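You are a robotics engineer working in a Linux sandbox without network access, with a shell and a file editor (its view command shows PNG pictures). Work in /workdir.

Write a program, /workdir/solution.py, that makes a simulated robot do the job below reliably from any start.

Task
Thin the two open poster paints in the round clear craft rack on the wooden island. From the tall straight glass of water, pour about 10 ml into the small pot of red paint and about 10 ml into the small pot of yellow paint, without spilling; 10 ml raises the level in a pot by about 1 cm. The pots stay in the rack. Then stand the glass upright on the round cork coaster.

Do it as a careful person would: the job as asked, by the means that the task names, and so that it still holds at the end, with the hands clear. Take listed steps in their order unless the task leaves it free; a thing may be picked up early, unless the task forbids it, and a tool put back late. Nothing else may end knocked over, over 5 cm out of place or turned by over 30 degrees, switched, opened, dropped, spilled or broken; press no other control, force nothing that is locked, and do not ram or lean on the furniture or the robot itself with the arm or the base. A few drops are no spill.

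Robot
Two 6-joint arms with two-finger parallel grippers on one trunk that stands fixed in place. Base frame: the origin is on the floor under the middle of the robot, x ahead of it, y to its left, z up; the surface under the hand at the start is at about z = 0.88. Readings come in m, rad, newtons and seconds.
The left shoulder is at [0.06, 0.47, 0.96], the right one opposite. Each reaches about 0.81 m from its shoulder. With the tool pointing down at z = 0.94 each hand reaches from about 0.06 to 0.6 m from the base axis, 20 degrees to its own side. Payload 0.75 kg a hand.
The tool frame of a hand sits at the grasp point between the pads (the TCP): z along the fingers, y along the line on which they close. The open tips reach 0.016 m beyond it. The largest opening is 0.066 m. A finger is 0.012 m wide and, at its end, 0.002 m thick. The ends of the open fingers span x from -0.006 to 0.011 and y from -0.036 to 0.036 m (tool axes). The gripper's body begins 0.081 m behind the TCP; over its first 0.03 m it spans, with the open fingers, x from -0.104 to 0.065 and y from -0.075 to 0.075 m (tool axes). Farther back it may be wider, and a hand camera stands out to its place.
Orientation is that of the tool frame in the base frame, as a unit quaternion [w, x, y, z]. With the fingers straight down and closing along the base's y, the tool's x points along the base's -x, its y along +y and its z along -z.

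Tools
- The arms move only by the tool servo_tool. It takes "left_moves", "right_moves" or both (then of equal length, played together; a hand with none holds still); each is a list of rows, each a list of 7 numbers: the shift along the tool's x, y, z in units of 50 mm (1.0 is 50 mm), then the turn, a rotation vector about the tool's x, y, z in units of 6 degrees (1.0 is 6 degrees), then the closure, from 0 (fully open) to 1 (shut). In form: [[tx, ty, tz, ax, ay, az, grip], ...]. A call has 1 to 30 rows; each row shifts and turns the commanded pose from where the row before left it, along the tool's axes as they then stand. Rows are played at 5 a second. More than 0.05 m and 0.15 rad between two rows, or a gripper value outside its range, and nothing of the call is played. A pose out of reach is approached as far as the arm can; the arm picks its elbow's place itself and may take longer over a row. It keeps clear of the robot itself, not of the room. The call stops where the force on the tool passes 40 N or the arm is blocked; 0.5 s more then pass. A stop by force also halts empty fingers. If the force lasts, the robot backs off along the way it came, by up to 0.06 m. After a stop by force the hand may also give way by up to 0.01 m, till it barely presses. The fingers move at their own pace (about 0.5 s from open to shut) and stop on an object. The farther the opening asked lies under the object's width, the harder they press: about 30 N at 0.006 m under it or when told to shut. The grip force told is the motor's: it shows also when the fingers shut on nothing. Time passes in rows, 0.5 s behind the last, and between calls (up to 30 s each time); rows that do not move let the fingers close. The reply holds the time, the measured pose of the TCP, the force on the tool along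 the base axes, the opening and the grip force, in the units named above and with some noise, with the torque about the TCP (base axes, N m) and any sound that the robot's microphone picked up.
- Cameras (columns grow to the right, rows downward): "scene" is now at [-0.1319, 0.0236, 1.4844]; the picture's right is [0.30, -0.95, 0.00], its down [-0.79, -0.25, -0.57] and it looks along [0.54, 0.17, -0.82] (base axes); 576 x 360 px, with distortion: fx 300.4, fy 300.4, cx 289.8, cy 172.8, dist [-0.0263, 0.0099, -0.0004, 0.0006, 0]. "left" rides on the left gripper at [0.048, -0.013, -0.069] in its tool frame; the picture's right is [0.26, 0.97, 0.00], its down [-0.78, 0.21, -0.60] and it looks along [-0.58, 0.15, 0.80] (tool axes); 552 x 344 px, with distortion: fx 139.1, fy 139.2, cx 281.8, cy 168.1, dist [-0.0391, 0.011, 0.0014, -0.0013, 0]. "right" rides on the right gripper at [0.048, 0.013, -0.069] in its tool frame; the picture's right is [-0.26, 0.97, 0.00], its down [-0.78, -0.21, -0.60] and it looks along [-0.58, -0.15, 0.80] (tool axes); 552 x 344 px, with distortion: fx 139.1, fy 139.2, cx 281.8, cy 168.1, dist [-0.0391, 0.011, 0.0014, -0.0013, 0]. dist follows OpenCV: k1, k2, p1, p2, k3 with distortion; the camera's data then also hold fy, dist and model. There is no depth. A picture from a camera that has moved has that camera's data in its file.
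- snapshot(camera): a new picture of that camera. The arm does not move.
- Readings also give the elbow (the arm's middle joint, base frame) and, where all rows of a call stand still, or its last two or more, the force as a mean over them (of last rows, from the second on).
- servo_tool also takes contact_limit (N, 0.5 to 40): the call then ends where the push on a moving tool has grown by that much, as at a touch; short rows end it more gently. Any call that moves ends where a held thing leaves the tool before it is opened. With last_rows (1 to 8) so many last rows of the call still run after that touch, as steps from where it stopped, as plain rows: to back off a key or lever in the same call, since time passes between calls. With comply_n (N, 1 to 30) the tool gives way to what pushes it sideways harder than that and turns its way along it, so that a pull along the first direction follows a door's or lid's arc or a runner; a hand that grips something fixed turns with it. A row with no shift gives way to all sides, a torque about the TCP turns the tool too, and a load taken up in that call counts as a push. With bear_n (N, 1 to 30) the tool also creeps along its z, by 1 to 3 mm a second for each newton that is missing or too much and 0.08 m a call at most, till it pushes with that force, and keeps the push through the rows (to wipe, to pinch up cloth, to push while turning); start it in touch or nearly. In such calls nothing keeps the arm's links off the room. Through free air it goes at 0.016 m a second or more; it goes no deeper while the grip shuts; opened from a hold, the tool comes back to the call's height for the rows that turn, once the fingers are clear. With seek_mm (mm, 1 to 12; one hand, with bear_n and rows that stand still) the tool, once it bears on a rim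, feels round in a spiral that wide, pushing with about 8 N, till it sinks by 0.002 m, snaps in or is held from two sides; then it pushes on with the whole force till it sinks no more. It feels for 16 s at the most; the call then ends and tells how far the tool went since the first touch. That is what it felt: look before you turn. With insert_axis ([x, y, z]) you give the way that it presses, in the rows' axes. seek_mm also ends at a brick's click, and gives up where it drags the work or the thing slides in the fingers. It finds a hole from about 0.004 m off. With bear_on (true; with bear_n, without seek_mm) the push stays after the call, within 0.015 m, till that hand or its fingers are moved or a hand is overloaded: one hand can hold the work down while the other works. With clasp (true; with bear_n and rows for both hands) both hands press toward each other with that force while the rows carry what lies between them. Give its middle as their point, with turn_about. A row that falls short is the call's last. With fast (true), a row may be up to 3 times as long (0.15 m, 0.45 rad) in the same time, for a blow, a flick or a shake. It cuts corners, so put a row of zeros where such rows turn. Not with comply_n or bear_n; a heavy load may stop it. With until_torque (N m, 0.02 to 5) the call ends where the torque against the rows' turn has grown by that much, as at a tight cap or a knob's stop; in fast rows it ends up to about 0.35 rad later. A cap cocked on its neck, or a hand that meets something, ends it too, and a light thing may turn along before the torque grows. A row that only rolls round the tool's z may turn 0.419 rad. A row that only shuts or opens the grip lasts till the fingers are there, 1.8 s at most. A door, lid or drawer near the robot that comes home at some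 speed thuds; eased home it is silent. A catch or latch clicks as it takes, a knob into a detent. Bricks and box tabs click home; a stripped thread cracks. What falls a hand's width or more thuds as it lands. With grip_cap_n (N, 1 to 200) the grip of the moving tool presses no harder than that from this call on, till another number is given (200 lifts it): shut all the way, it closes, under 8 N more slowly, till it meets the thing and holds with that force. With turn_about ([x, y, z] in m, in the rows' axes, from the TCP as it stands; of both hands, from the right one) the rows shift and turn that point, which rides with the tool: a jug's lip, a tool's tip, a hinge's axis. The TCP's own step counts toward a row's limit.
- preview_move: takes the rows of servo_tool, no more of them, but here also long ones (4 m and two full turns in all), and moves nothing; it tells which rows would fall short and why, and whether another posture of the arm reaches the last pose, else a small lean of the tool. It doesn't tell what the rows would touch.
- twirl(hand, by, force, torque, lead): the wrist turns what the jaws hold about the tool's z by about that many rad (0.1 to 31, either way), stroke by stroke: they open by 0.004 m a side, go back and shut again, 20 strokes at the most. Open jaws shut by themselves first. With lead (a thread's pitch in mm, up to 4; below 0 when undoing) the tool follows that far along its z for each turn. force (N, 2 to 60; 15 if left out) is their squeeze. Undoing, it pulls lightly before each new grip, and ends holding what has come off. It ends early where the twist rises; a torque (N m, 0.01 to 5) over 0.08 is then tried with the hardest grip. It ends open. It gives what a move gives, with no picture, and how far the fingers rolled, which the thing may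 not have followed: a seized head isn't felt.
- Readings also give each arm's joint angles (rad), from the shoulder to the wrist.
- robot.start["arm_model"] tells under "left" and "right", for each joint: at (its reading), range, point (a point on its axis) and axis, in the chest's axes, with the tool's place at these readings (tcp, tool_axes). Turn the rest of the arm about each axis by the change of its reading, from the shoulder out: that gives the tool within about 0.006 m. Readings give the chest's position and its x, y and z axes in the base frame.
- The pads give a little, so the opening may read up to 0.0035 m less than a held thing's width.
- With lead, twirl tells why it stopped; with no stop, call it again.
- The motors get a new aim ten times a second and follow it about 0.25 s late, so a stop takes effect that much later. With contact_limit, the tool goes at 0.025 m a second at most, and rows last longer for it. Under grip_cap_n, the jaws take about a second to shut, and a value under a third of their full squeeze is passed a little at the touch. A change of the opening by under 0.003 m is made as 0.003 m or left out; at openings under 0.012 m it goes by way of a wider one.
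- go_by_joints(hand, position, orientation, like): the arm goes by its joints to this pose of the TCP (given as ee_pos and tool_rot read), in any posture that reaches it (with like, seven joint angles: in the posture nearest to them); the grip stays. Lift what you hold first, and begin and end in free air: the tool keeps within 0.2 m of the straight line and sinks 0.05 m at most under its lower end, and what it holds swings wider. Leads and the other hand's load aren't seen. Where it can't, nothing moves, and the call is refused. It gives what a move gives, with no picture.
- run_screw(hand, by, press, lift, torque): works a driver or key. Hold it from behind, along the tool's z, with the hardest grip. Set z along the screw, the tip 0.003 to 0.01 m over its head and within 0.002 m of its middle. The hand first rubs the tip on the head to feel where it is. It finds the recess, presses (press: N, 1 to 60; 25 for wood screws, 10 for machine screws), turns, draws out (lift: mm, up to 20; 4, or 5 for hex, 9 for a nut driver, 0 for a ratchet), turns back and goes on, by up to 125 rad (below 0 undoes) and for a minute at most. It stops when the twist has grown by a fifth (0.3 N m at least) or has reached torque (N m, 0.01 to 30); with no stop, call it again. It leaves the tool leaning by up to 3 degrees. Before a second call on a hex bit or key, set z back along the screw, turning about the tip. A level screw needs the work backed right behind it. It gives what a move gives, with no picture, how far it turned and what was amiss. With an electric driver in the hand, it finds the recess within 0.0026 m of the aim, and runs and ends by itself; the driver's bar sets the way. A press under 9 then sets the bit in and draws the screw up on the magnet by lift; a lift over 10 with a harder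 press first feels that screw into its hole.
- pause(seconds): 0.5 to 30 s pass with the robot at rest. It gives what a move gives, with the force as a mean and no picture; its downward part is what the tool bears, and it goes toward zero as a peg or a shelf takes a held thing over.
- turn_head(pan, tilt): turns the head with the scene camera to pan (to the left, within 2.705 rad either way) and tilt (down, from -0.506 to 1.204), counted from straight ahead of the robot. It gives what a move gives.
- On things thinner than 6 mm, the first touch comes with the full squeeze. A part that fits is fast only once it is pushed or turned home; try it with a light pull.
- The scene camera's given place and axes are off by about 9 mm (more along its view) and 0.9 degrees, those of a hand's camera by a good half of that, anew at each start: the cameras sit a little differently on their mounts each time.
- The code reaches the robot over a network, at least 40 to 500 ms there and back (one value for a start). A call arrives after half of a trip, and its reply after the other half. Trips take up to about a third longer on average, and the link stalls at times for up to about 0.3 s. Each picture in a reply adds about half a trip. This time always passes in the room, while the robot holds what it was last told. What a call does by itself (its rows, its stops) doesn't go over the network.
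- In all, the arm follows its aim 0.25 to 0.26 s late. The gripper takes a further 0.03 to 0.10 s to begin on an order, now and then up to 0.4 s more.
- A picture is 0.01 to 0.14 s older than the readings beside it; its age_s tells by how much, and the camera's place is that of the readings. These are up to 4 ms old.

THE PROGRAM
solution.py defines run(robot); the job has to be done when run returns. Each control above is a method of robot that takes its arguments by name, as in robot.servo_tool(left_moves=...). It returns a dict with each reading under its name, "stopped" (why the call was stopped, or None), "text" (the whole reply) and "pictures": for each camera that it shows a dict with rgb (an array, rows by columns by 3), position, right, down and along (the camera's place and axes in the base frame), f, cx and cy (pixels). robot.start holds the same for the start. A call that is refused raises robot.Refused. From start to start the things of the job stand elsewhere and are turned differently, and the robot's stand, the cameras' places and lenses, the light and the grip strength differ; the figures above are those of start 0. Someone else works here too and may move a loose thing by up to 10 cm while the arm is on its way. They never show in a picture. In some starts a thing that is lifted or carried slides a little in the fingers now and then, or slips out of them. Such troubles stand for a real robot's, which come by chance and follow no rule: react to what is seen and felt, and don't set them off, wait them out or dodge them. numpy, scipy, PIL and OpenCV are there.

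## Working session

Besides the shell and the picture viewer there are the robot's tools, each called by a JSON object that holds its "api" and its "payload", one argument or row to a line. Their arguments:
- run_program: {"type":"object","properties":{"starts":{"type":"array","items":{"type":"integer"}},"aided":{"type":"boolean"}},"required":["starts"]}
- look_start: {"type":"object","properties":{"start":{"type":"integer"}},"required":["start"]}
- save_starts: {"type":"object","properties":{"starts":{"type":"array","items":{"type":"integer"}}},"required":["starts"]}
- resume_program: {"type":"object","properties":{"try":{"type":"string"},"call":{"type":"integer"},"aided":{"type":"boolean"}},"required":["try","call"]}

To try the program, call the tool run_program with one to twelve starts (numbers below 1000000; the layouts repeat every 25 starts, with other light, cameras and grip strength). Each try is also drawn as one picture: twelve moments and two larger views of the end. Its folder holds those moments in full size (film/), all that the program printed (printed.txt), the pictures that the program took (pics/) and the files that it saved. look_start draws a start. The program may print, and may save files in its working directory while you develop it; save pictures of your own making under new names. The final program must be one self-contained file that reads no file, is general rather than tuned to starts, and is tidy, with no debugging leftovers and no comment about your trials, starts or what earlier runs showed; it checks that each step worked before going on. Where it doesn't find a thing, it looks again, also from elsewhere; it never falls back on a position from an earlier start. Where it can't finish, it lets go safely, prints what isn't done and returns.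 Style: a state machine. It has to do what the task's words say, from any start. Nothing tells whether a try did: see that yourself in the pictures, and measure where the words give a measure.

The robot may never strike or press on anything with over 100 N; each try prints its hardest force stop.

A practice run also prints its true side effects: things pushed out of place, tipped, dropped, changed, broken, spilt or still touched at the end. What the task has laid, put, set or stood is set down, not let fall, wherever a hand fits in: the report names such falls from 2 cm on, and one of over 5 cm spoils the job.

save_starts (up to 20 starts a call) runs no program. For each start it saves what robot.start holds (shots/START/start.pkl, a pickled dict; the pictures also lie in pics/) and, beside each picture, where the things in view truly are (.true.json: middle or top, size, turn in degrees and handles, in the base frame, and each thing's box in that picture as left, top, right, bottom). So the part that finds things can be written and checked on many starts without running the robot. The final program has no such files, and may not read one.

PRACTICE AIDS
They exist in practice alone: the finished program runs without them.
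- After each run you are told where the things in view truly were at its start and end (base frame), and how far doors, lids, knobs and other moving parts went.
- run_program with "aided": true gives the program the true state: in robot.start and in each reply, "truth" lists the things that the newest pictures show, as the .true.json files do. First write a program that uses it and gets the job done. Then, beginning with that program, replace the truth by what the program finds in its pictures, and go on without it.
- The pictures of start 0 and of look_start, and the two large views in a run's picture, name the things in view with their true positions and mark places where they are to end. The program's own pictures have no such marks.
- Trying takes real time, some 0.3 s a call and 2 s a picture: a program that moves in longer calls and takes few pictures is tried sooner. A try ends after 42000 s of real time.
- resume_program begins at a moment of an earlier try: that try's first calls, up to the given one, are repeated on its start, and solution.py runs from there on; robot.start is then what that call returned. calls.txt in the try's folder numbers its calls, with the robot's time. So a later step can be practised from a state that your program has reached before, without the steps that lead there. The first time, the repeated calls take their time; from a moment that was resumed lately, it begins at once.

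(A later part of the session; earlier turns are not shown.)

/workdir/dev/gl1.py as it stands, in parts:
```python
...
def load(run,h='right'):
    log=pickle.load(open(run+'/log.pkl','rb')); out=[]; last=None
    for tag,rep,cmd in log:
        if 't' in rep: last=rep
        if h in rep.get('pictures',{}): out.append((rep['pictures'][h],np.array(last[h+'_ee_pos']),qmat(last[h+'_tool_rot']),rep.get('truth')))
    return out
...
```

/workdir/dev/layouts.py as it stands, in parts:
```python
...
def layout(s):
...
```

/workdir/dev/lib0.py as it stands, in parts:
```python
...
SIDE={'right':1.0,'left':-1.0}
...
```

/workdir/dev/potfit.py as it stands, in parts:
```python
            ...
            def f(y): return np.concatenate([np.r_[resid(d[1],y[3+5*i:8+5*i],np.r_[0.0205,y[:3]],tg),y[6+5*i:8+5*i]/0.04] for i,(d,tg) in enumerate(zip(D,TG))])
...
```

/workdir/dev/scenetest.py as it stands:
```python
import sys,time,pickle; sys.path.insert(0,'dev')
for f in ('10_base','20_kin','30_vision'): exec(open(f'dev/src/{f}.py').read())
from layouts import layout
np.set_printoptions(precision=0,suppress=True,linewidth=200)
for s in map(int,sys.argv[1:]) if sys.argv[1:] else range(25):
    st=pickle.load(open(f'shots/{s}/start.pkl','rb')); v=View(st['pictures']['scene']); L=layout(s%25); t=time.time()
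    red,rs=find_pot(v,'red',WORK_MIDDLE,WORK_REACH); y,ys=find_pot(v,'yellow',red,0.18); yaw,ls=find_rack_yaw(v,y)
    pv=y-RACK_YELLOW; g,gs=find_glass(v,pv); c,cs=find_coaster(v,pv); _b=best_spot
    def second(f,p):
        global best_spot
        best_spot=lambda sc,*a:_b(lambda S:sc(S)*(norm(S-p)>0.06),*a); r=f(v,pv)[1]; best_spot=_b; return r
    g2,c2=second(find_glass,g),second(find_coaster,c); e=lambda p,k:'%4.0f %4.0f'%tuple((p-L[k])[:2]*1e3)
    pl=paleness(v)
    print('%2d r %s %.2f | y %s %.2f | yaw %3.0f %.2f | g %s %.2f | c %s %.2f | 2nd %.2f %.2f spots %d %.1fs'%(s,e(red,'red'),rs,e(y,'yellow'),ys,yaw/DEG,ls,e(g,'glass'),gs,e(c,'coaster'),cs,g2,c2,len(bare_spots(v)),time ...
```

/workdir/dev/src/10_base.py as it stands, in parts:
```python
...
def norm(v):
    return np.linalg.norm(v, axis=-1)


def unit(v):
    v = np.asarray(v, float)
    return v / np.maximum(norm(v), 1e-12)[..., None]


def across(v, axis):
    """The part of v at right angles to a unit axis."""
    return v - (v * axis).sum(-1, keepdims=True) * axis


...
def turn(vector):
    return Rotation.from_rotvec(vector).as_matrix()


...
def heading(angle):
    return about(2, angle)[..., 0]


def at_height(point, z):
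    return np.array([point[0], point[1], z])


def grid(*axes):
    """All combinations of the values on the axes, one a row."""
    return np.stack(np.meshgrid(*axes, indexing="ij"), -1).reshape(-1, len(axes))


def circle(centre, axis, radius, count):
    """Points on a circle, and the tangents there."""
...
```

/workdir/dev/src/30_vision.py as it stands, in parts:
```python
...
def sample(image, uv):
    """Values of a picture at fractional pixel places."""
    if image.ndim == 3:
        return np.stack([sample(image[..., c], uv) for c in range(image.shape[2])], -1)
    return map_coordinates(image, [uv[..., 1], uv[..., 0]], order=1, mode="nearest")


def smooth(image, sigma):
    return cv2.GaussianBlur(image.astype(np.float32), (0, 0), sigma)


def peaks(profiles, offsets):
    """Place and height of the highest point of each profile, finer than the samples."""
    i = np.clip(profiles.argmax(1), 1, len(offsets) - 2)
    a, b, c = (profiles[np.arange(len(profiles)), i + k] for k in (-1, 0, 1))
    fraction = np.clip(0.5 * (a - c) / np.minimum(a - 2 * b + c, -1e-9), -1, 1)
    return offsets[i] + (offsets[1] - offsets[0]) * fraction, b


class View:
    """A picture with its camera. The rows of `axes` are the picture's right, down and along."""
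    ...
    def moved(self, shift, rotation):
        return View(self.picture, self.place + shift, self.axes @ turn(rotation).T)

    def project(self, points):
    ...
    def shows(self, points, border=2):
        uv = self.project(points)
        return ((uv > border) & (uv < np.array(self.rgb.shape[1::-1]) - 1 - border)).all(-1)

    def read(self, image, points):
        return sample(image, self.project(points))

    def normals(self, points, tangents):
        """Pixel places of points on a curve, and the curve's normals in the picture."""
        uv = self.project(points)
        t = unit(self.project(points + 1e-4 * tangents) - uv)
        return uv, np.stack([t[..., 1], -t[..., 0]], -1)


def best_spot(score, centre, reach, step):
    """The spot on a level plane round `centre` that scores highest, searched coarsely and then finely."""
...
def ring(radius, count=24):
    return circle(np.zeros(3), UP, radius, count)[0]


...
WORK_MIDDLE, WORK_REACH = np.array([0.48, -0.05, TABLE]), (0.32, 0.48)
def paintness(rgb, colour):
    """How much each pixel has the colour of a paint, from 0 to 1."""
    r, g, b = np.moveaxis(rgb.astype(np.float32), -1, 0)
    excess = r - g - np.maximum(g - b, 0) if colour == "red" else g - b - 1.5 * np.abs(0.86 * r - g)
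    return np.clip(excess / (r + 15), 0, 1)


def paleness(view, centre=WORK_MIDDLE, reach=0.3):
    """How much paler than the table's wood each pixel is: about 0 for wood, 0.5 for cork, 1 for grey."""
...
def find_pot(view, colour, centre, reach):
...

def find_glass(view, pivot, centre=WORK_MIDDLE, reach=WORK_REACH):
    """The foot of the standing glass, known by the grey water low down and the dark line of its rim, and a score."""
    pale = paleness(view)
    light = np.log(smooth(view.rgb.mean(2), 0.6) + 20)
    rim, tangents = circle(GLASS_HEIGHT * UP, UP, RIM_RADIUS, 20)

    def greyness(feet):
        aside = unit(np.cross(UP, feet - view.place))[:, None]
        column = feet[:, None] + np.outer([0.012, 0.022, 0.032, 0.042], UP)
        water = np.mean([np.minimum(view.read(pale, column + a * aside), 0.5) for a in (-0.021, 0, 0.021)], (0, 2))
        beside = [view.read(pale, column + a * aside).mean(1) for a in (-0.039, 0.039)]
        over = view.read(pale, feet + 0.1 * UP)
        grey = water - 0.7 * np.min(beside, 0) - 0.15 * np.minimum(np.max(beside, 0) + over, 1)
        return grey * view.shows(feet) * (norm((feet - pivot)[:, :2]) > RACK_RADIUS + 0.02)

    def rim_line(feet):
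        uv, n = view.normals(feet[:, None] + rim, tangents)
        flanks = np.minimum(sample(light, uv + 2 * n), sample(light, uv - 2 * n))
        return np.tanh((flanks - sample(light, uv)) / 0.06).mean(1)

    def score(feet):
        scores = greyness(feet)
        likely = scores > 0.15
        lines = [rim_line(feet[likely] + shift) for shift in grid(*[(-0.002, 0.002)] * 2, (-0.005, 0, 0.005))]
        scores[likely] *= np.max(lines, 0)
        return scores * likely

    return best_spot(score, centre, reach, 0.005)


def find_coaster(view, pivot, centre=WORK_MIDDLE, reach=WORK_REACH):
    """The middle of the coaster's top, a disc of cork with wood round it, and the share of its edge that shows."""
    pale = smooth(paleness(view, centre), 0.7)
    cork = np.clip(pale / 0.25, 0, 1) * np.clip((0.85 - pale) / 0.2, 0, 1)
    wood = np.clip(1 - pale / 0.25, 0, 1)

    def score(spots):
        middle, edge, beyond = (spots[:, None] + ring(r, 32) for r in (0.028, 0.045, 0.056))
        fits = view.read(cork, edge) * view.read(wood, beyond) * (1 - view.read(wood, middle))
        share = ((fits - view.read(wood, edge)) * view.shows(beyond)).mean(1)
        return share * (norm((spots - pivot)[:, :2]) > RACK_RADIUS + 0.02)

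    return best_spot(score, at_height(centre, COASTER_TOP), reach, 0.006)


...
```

View /workdir/dev/s.png

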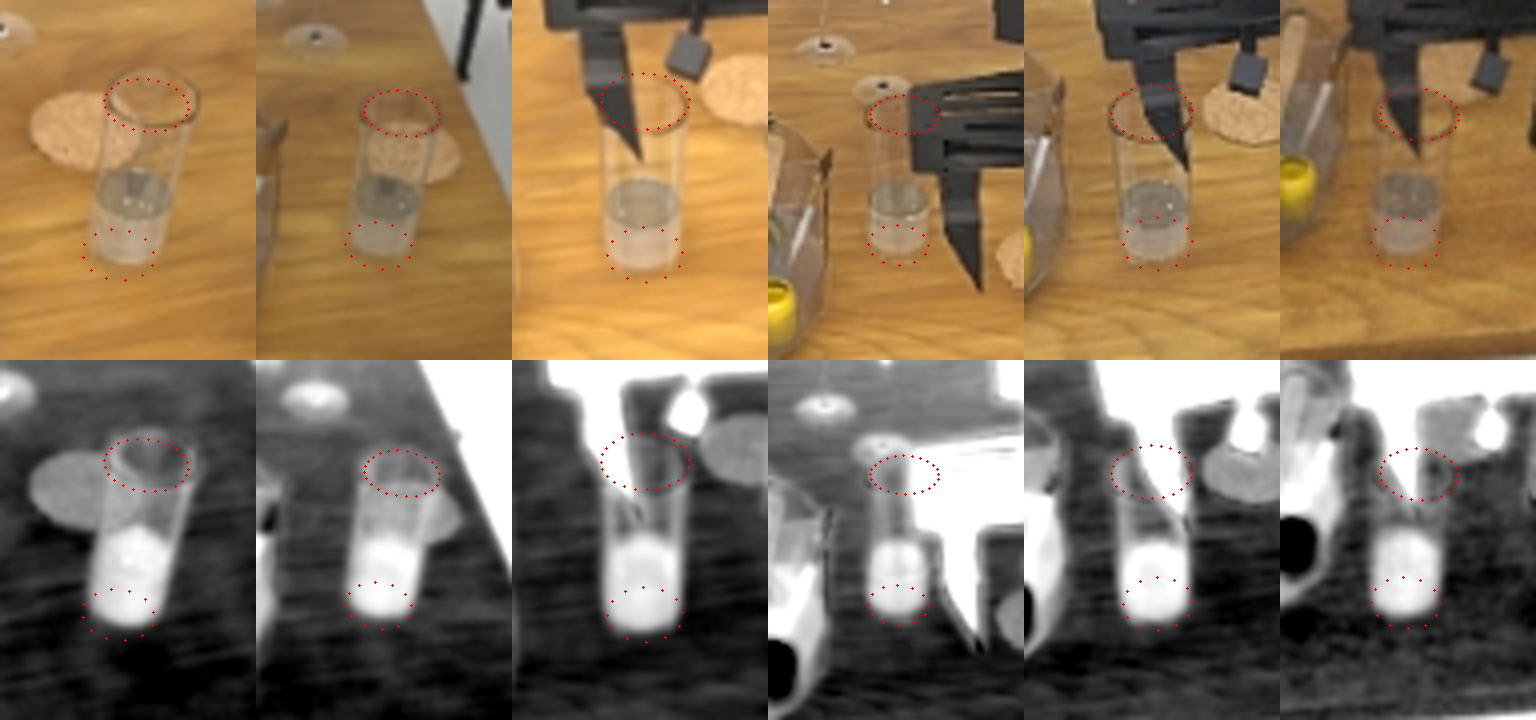

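```bash
cd /workdir; python - <<'E'
s=open('dev/src/30_vision.py').read()
a=s.index('def find_glass'); b=s.index('def find_coaster')
s=s[:a]+'''def find_glass(view, pivot, centre=WORK_MIDDLE, reach=WORK_REACH):
    """The foot of the standing glass, known by the grey water low down and the dark line of its rim, and a score."""
    pale = np.clip(paleness(view, centre) / 0.5, 0, 1)
    light = np.log(smooth(view.rgb.mean(2), 0.6) + 20)
    rim, tangents = circle(GLASS_HEIGHT * UP, UP, RIM_RADIUS, 20)
    arc = heading(np.linspace(-1.2, 1.2, 5))

    def zone(feet, radius, low, high):
        """Paleness on the near arc, the two sides and the far arc of a piece of upright cylinder."""
        away = unit(across(feet - view.place, UP))
        frames = np.stack([away, np.cross(UP, away), np.broadcast_to(UP, away.shape)], 1)
        side = np.outer(np.linspace(0.008, 0.04, 5), UP)
        outline = np.vstack([low * UP - radius * arc, side + [0, radius, 0], side - [0, radius, 0],
                             high * UP + radius * arc])
        return view.read(pale, feet[:, None] + outline @ frames).reshape(len(feet), 4, -1).mean(2)

    def rim_line(feet):
        uv, n = view.normals(feet[:, None] + rim, tangents)
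        flanks = np.minimum(sample(light, uv + 2 * n), sample(light, uv - 2 * n))
        return np.tanh((flanks - sample(light, uv)) / 0.06).mean(1)

    def score(feet):
        inside, outside = zone(feet, 0.022, 0.008, 0.038), zone(feet, 0.038, 0.0, 0.06)
        scores = 0.5 * (inside.mean(1) + inside.min(1)) - outside.mean(1)
        scores *= view.shows(feet) & (norm((feet - pivot)[:, :2]) > RACK_RADIUS + 0.02)
        likely = scores > 0.25
        lines = [rim_line(feet[likely] + shift) for shift in grid(*[(-0.002, 0.002)] * 2, (-0.006, 0, 0.006))]
        scores[likely] += 0.3 * np.max(lines, 0)
        return scores

    return best_spot(score, centre, reach, 0.005)


'''+s[b:]
open('dev/src/30_vision.py','w').write(s)
E
python dev/scenetest.py | cut -c1-3,54-
```

```text
 0  | g    6  -11 1.04 | c    9  -13 0.48 | 2nd 0.44 0.17 spots 43 0.5s
 1  | g   18   -6 0.87 | c   13   -8 0.29 | 2nd 0.50 0.16 spots 42 0.5s
 2  | g   16    0 1.08 | c    8    4 0.53 | 2nd 0.51 0.18 spots 30 0.5s
 3  | g   -1   -9 0.93 | c   -6   -4 0.54 | 2nd 0.29 0.21 spots 94 0.5s
 4  | g    7    6 1.12 | c   11    8 0.72 | 2nd 0.43 0.22 spots 31 0.5s
 5  | g    1   10 1.17 | c   -6   13 0.45 | 2nd 0.34 0.23 spots 6 0.5s
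 6  | g    3   -7 0.76 | c   -0   -8 0.58 | 2nd 0.38 0.20 spots 12 0.5s
 7  | g   13    5 0.83 | c   12    6 0.28 | 2nd 0.34 0.23 spots 72 0.5s
 8  | g    3   -1 1.06 | c   -5    5 0.54 | 2nd 0.50 0.23 spots 91 0.5s
 9  | g   12   17 1.06 | c    8   22 0.57 | 2nd 0.42 0.21 spots 94 0.5s
10  | g  -22   -6 0.87 | c  -31   -5 0.38 | 2nd 0.41 0.16 spots 43 0.5s
11  | g   -6    5 0.97 | c  -13    5 0.37 | 2nd 0.44 0.29 spots 148 0.5s
12  | g   -8    1 1.17 | c  -14    3 0.51 | 2nd 0.49 0.26 spots 69 0.5s
13  | g   14    3 1.05 | c    6    7 0.40 | 2nd 0.59 0.17 spots 124 0.5s
14  | g   11   -7 0.95 | c    5  -12 0.24 | 2nd 0.40 0.17 spots 33 0.5s
15  | g   16   -9 1.04 | c   10   11 0.26 | 2nd 0.45 0.16 spots 56 0.5s
16  | g   -1   -7 1.13 | c  -11   -7 0.35 | 2nd 0.31 0.18 spots 85 0.5s
17  | g   -8   -1 1.16 | c  -10    1 0.89 | 2nd 0.45 0.19 spots 17 0.5s
18  | g  -16   -5 1.14 | c  -30    2 0.77 | 2nd 0.44 0.22 spots 44 0.5s
19  | g    3   -9 0.99 | c    9  -13 0.50 | 2nd 0.40 0.27 spots 134 0.5s
20  | g   -2   -1 1.13 | c   -8    7 0.46 | 2nd 0.44 0.20 spots 24 0.5s
21  | g    7   31 1.03 | c    5   31 0.80 | 2nd 0.38 0.16 spots 69 0.5s
22  | g   -4    2 1.22 | c  -14    4 0.95 | 2nd 0.46 0.25 spots 80 0.5s
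23  | g   35  -16 0.85 | c   39  -12 0.40 | 2nd 0.44 0.23 spots 44 0.5s
24  | g   -5   -2 1.04 | c  -12   -0 0.91 | 2nd 0.43 0.16 spots 90 0.5s
```

```bash
cd /workdir; cat > dev/src/32_close.py <<'E'
# ---------------------------------------------------------------- measuring with a hand's camera

def camera_place(hand):
    """About where a hand's camera sits in the tool's frame."""
    return np.array([0.048, 0.013 * SIDE[hand], -0.069])


def finger_edges():
    """Points on those edges of the open fingers that the camera sees, and their tangents, in the tool's frame."""
    root, tip, tip_top, tip_out, back = np.array([[-22.65, 38.8, -45], [-0.95, 33, 16.75], [8.65, 33, 16.75],
                                                  [8.65, 35.85, 16.75], [16.3, 50.75, -20]]) * 1e-3
    points, tangents = [], []
    for side in (1, -1):
        for a, b, shares in ((root, tip, np.linspace(0, 0.96, 24)), (tip, tip_top, np.linspace(0.3, 0.7, 6)),
                             (tip_out, back, np.linspace(0.1, 1, 12))):
            points.append((a + shares[:, None] * (b - a)) * [1, side, 1])
            tangents.append(np.tile(side * unit(b - a) * [1, side, 1], (len(shares), 1)))
    return np.vstack(points), np.vstack(tangents)


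def fit_mount(view):
    """Corrects a view that is given in the tool's frame until the open fingers lie where the picture shows them."""
    bright = smooth(view.rgb.max(2), 0.7)
    light = np.log(bright + 20)
    points, tangents = finger_edges()
    shifts = grid(*[np.arange(-0.0144, 0.0145, 0.0012)] * 3)
    uv, n = view.normals(points[::2] - shifts[:, None], tangents[::2])
    contrast = np.clip(sample(light, uv + 2.5 * n) - sample(light, uv - 2.5 * n), -0.6, 0.6).mean(1)
    error = np.r_[shifts[contrast.argmax()] * 1e3, 0, 0, 0]

    def corrected(e):
        return view.moved(e[:3] * 1e-3, e[3:] * 1e-2)

    for width in (5, 3, 2):
        uv, n = corrected(error).normals(points, tangents)
        seen, strength = edges_along(bright, uv, n, width)
        error = least_squares(lambda e: np.r_[((corrected(e).project(points) - seen) * n).sum(1) * (strength > 12) / 0.3,
                                              e[:3] / 5, e[3:] / 0.6], error, loss="soft_l1").x
    return corrected(error)


def edges_along(image, uv, normals, width):
    """Where the picture rises most steeply along each normal, within a width in pixels, and by how much."""
    offsets = np.linspace(-width, width, 21)
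    places, step = uv[:, None] + offsets[:, None] * normals[:, None], 0.75 * normals[:, None]
    offset, strength = peaks(sample(image, places + step) - sample(image, places - step), offsets)
    return uv + offset[:, None] * normals, strength


def fit_rim(view, centre, axis, reach=0.0):
    """Middle and axis of the glass's rim, a dark line, and the share of it that was seen."""
    light = np.log(smooth(view.rgb.mean(2), 0.8) + 25)

    def darkness(places, normals, distance):
        step = (1.5 + 0.2 / distance)[..., None] * normals
        middle = np.mean([sample(light, places + f * step) for f in (-0.35, 0, 0.35)], 0)
        a, b = sample(light, places + step), sample(light, places - step)
        return np.minimum(a, b) + 0.15 * np.abs(a - b) - middle

    if reach:
        points, tangents = circle(centre, axis, RIM_RADIUS, 28)
        shifts = grid(*[np.linspace(-reach, reach, 19)] * 2, np.linspace(-reach, reach, 11))
        shifts = shifts @ np.linalg.svd((centre - view.place)[None])[2][::-1]
        trials = points + shifts[:, None]
        lines = darkness(*view.normals(trials, tangents), norm(trials - view.place))
        centre = centre + shifts[np.tanh(np.maximum(lines, 0) / 0.15).mean(1).argmax()]

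    def model(x):
        return circle(centre + x[:3] * 1e-3, turn(x[3:] * 1e-2) @ axis, RIM_RADIUS, 72)

    def misses(x):
        return ((view.project(model(x)[0]) - seen) * n).sum(1)

    x = np.zeros(6)
    for width in (6, 3, 2):
        points, tangents = model(x)
        uv, n = view.normals(points, tangents)
        offsets = np.linspace(-width, width, 25)
        lines = darkness(uv[:, None] + offsets[:, None] * n[:, None], n[:, None], norm(points - view.place)[:, None])
        offset, strength = peaks(lines, offsets)
        seen, weight = uv + offset[:, None] * n, np.clip((strength - 0.05) / 0.2, 0, 1)
        x = least_squares(lambda x: np.r_[misses(x) * weight / 0.4, x[:3] / 10, x[3:] / 8], x, loss="cauchy").x
    return centre + x[:3] * 1e-3, turn(x[3:] * 1e-2) @ axis, (weight * (np.abs(misses(x)) < 1)).mean()


def pot_outline(eye, mouth, axis):
    """A pot as seen from `eye`: points on its outline and on the near edge of its mouth, with outward normals."""
    height = (eye - mouth) @ axis
    towards = across(eye - mouth, axis)
    distance = norm(towards)

    def radial(angles):
        return np.outer(np.cos(angles), towards / distance) + np.outer(np.sin(angles), np.cross(axis, towards) / distance)

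    angles = np.linspace(0.9, 2 * np.pi - 0.9, 36)
    bulge, slope = POT_RADIUS - POT_NECK, np.full(len(angles), 0.5)
    for _ in range(6):
        radius, drop = POT_NECK + bulge * np.cos(slope), POT_SHOULDER * (1 - np.sin(slope))
        slope = np.arctan2(POT_SHOULDER * np.maximum(radius - distance * np.cos(angles), 0), bulge * (height + drop))
    shoulder_points = radius[:, None] * radial(angles) - np.outer(drop, axis)
    shoulder_normals = unit(POT_SHOULDER * np.cos(slope)[:, None] * radial(angles) + np.outer(bulge * np.sin(slope), axis))
    sides = radial(np.repeat([1, -1], 5) * np.arccos(min(POT_RADIUS / distance, 1)))
    side_points = POT_RADIUS * sides - np.outer(np.tile(np.linspace(POT_SHOULDER, 0.03, 5), 2), axis)
    edge = radial(np.linspace(1.4, 2 * np.pi - 1.4, 20))
    points = mouth + np.vstack([shoulder_points, side_points, POT_MOUTH * edge])
    tangents = np.vstack([np.cross(np.vstack([shoulder_normals, sides]), points[:46] - eye), np.cross(edge, axis)])
    return points, unit(tangents), np.r_[slope > 0.02, np.ones(30)]


def fit_pot(view, colour, mouth, up, reach=0.0):
    """Middle of a pot's mouth, the pot's axis, and the share of its outline that was seen."""
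    paint = smooth(paintness(view.rgb, colour), 0.6)
    light = np.log(smooth(view.rgb[..., 0], 0.6) + 15)
    outer = slice(0, 46)

    def outline(middle, axis):
        points, tangents, weight = pot_outline(view.place, middle, axis)
        uv, n = view.normals(points, tangents)
        return points, uv, n * np.sign(((uv - view.project(middle)) * n).sum(1, keepdims=True)), weight

    for half in (reach, reach / 5) if reach else ():
        points, _, n, weight = outline(mouth, up)
        shifts = grid(*[np.linspace(-half, half, 21)] * 3)
        uv = view.project(points[outer] + shifts[:, None])
        contrast = sample(paint, uv - 2.5 * n[outer]) - sample(paint, uv + 2.5 * n[outer])
        mouth = mouth + shifts[(contrast @ weight[outer]).argmax()]

    def pose(x):
        return mouth + x[:3] * 1e-3, unit(up + np.r_[x[3:] * 1e-2, 0])

    def misses(x):
        return ((view.project(pot_outline(view.place, *pose(x))[0]) - seen) * n).sum(1)

    x = np.zeros(5)
    for width in (4, 2.5, 2):
        points, uv, n, weight = outline(*pose(x))
        seen, strength = edges_along(light, uv, n, width)
        seen[outer], strength[outer] = edges_along(-paint, uv[outer], n[outer], width)
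        weight = weight * (strength > 0.13) * view.shows(points, width)
        x = least_squares(lambda x: np.r_[misses(x) * weight / 0.4, x[3:] / 3], x, loss="soft_l1").x
    return (*pose(x), (weight * (np.abs(misses(x)) < 1)).mean())


E
cat > dev/ld.py <<'E'
import sys,time,pickle,json,glob; sys.path.insert(0,'/workdir/dev')
for _f in sorted(glob.glob('/workdir/dev/src/[1-8]*.py')): exec(open(_f).read())
from layouts import layout
np.set_printoptions(precision=1,suppress=True,linewidth=200)
def loadpic(f):
    d=json.load(open(f.replace('.png','.json'))); d['rgb']=cv2.imread(f)[...,::-1].copy(); return d
def draw(view,sets,scale=2):
    im=cv2.resize(view.rgb[...,::-1],None,fx=scale,fy=scale,interpolation=cv2.INTER_CUBIC)
    for X,c in sets:
        for u in view.project(np.atleast_2d(X)): cv2.circle(im,tuple(((u+0.5)*scale).astype(int)),1,c,-1)
    return im
def tile(ims,cols,out='/workdir/dev/s.png'):
    ims=list(ims)
    while len(ims)%cols: ims.append(ims[0]*0)
    cv2.imwrite(out,np.vstack([np.hstack(ims[i:i+cols]) for i in range(0,len(ims),cols)]))
E
cat > dev/t1.py <<'E'
exec(open('dev/ld.py').read())
print(json.load(open('runs/012_start9/pics/004_right.json')))
L=layout(9); G=at_height(L['glass'],TABLE); pv=L['yellow']-RACK_YELLOW; ims=[]; c=None
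for n in('004','006','008','011','013','015','017','020','022'):
    v=View(loadpic(f'runs/012_start9/pics/{n}_right.png')); t=time.time()
    g,gs=find_glass(v,pv,G,0.13); y,ys=find_pot(v,'yellow',L['yellow'],0.06)
    if c is None: c,a=g+0.15*UP,UP
    t1=time.time(); c,a,q=fit_rim(v,c if n!='022' else c+0.075*UP,a,0.018)
    print(n,(g-G)*1e3,'%.2f'%gs,(y-L['yellow'])[:2]*1e3,'%.2f'%ys,(c-G)*1e3,a[:2]/DEG,'%.2f'%q,'%.2f %.2f'%(t1-t,time.time()-t1))
    ims.append(draw(v,[(circle(c,a,RIM_RADIUS,30)[0],(0,0,255)),(g+ring(0.03),(255,0,0)),(y+ring(0.02),(255,0,255))],1))
tile(ims,3)
fr=pickle.load(open('dev/fr14.pkl','rb'))
for i in(0,1,3,10,18,20,24):
    v=View(fr[i][0]); t=time.time(); m,a,q=fit_pot(v,'yellow',np.array([0.36,-0.05,0.96]),UP,0.05); print(i,m*1e3,a[:2]/DEG,'%.2f %.2f'%(q,time.time()-t))
E
python dev/t1.py
```

```text
{'position': [0.4327, -0.2864, 1.1807], 'right': [0.7873, -0.5625, -0.2529], 'down': [-0.6124, -0.6648, -0.4277], 'along': [0.0725, 0.4916, -0.8679], 'f': 139.1, 'cx': 281.8, 'cy': 168.1, 'fy': 139.2, 'dist': [-0.0391, 0.011, 0.0014, -0.0013, 0], 'model': 'radial', 'age_s': 0.021}
004 [-13.7   2.5   0. ] 0.73 [-12.    1.5] 0.14 [-12.4  -0.7 150.1] [1.7 1.9] 0.40 0.03 0.06
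006 [-10.  15.   0.] 0.75 [-13.5   6. ] 0.40 [-14.6  -3.2 151.7] [2.1 2.3] 0.22 0.02 0.06
008 [-7.5 17.5  0. ] 0.74 [-13.5   9. ] 0.38 [-12.7  -0.5 150.1] [1.  2.1] 0.35 0.02 0.06
011 [-13.7   6.3   0. ] 0.64 [-13.5   4.5] 0.37 [ -9.9   4.8 148.2] [0.3 1.4] 0.25 0.02 0.09
013 [-11.2   8.8   0. ] 0.65 [-13.5   6. ] 0.37 [ -9.7   4.8 147.8] [0.3 1.6] 0.29 0.02 0.05
015 [-15.   5.   0.] 0.62 [-13.5   6. ] 0.38 [-10.1   4.8 147.7] [-0.1  1.1] 0.27 0.02 0.05
017 [105.  25.   0.] 0.56 [-16.5 -63. ] 0.10 [ -8.4   5.4 148.6] [ 0.2 -0.9] 0.35 0.02 0.06
020 [101.3  15.    0. ] 0.47 [-7.5 16.5] 0.10 [ -6.7   5.4 148.9] [ 0.6 -2.1] 0.34 0.02 0.06
022 [130.  102.5   0. ] 0.34 [-45.  -6.] 0.11 [  0.1   8.1 221. ] [2.7 2.5] 0.33 0.02 0.10
0 [341.7 -28.1 942.8] [ 1.7 -2.3] 0.82 0.17
1 [341.3 -27.6 942.6] [ 1.5 -2.4] 0.77 0.11
3 [341.5 -27.2 942.7] [ 0.9 -2. ] 0.83 0.10
10 [342.3 -27.7 943.1] [ 2.4 -3.1] 0.74 0.11
18 [342.5 -27.4 943. ] [ 2.7 -4.2] 0.73 0.13
20 [342.8 -27.5 943. ] [ 3.9 -4.3] 0.64 0.13
24 [342.4 -27.4 943.3] [ 3.2 -4. ] 0.67 0.12
```

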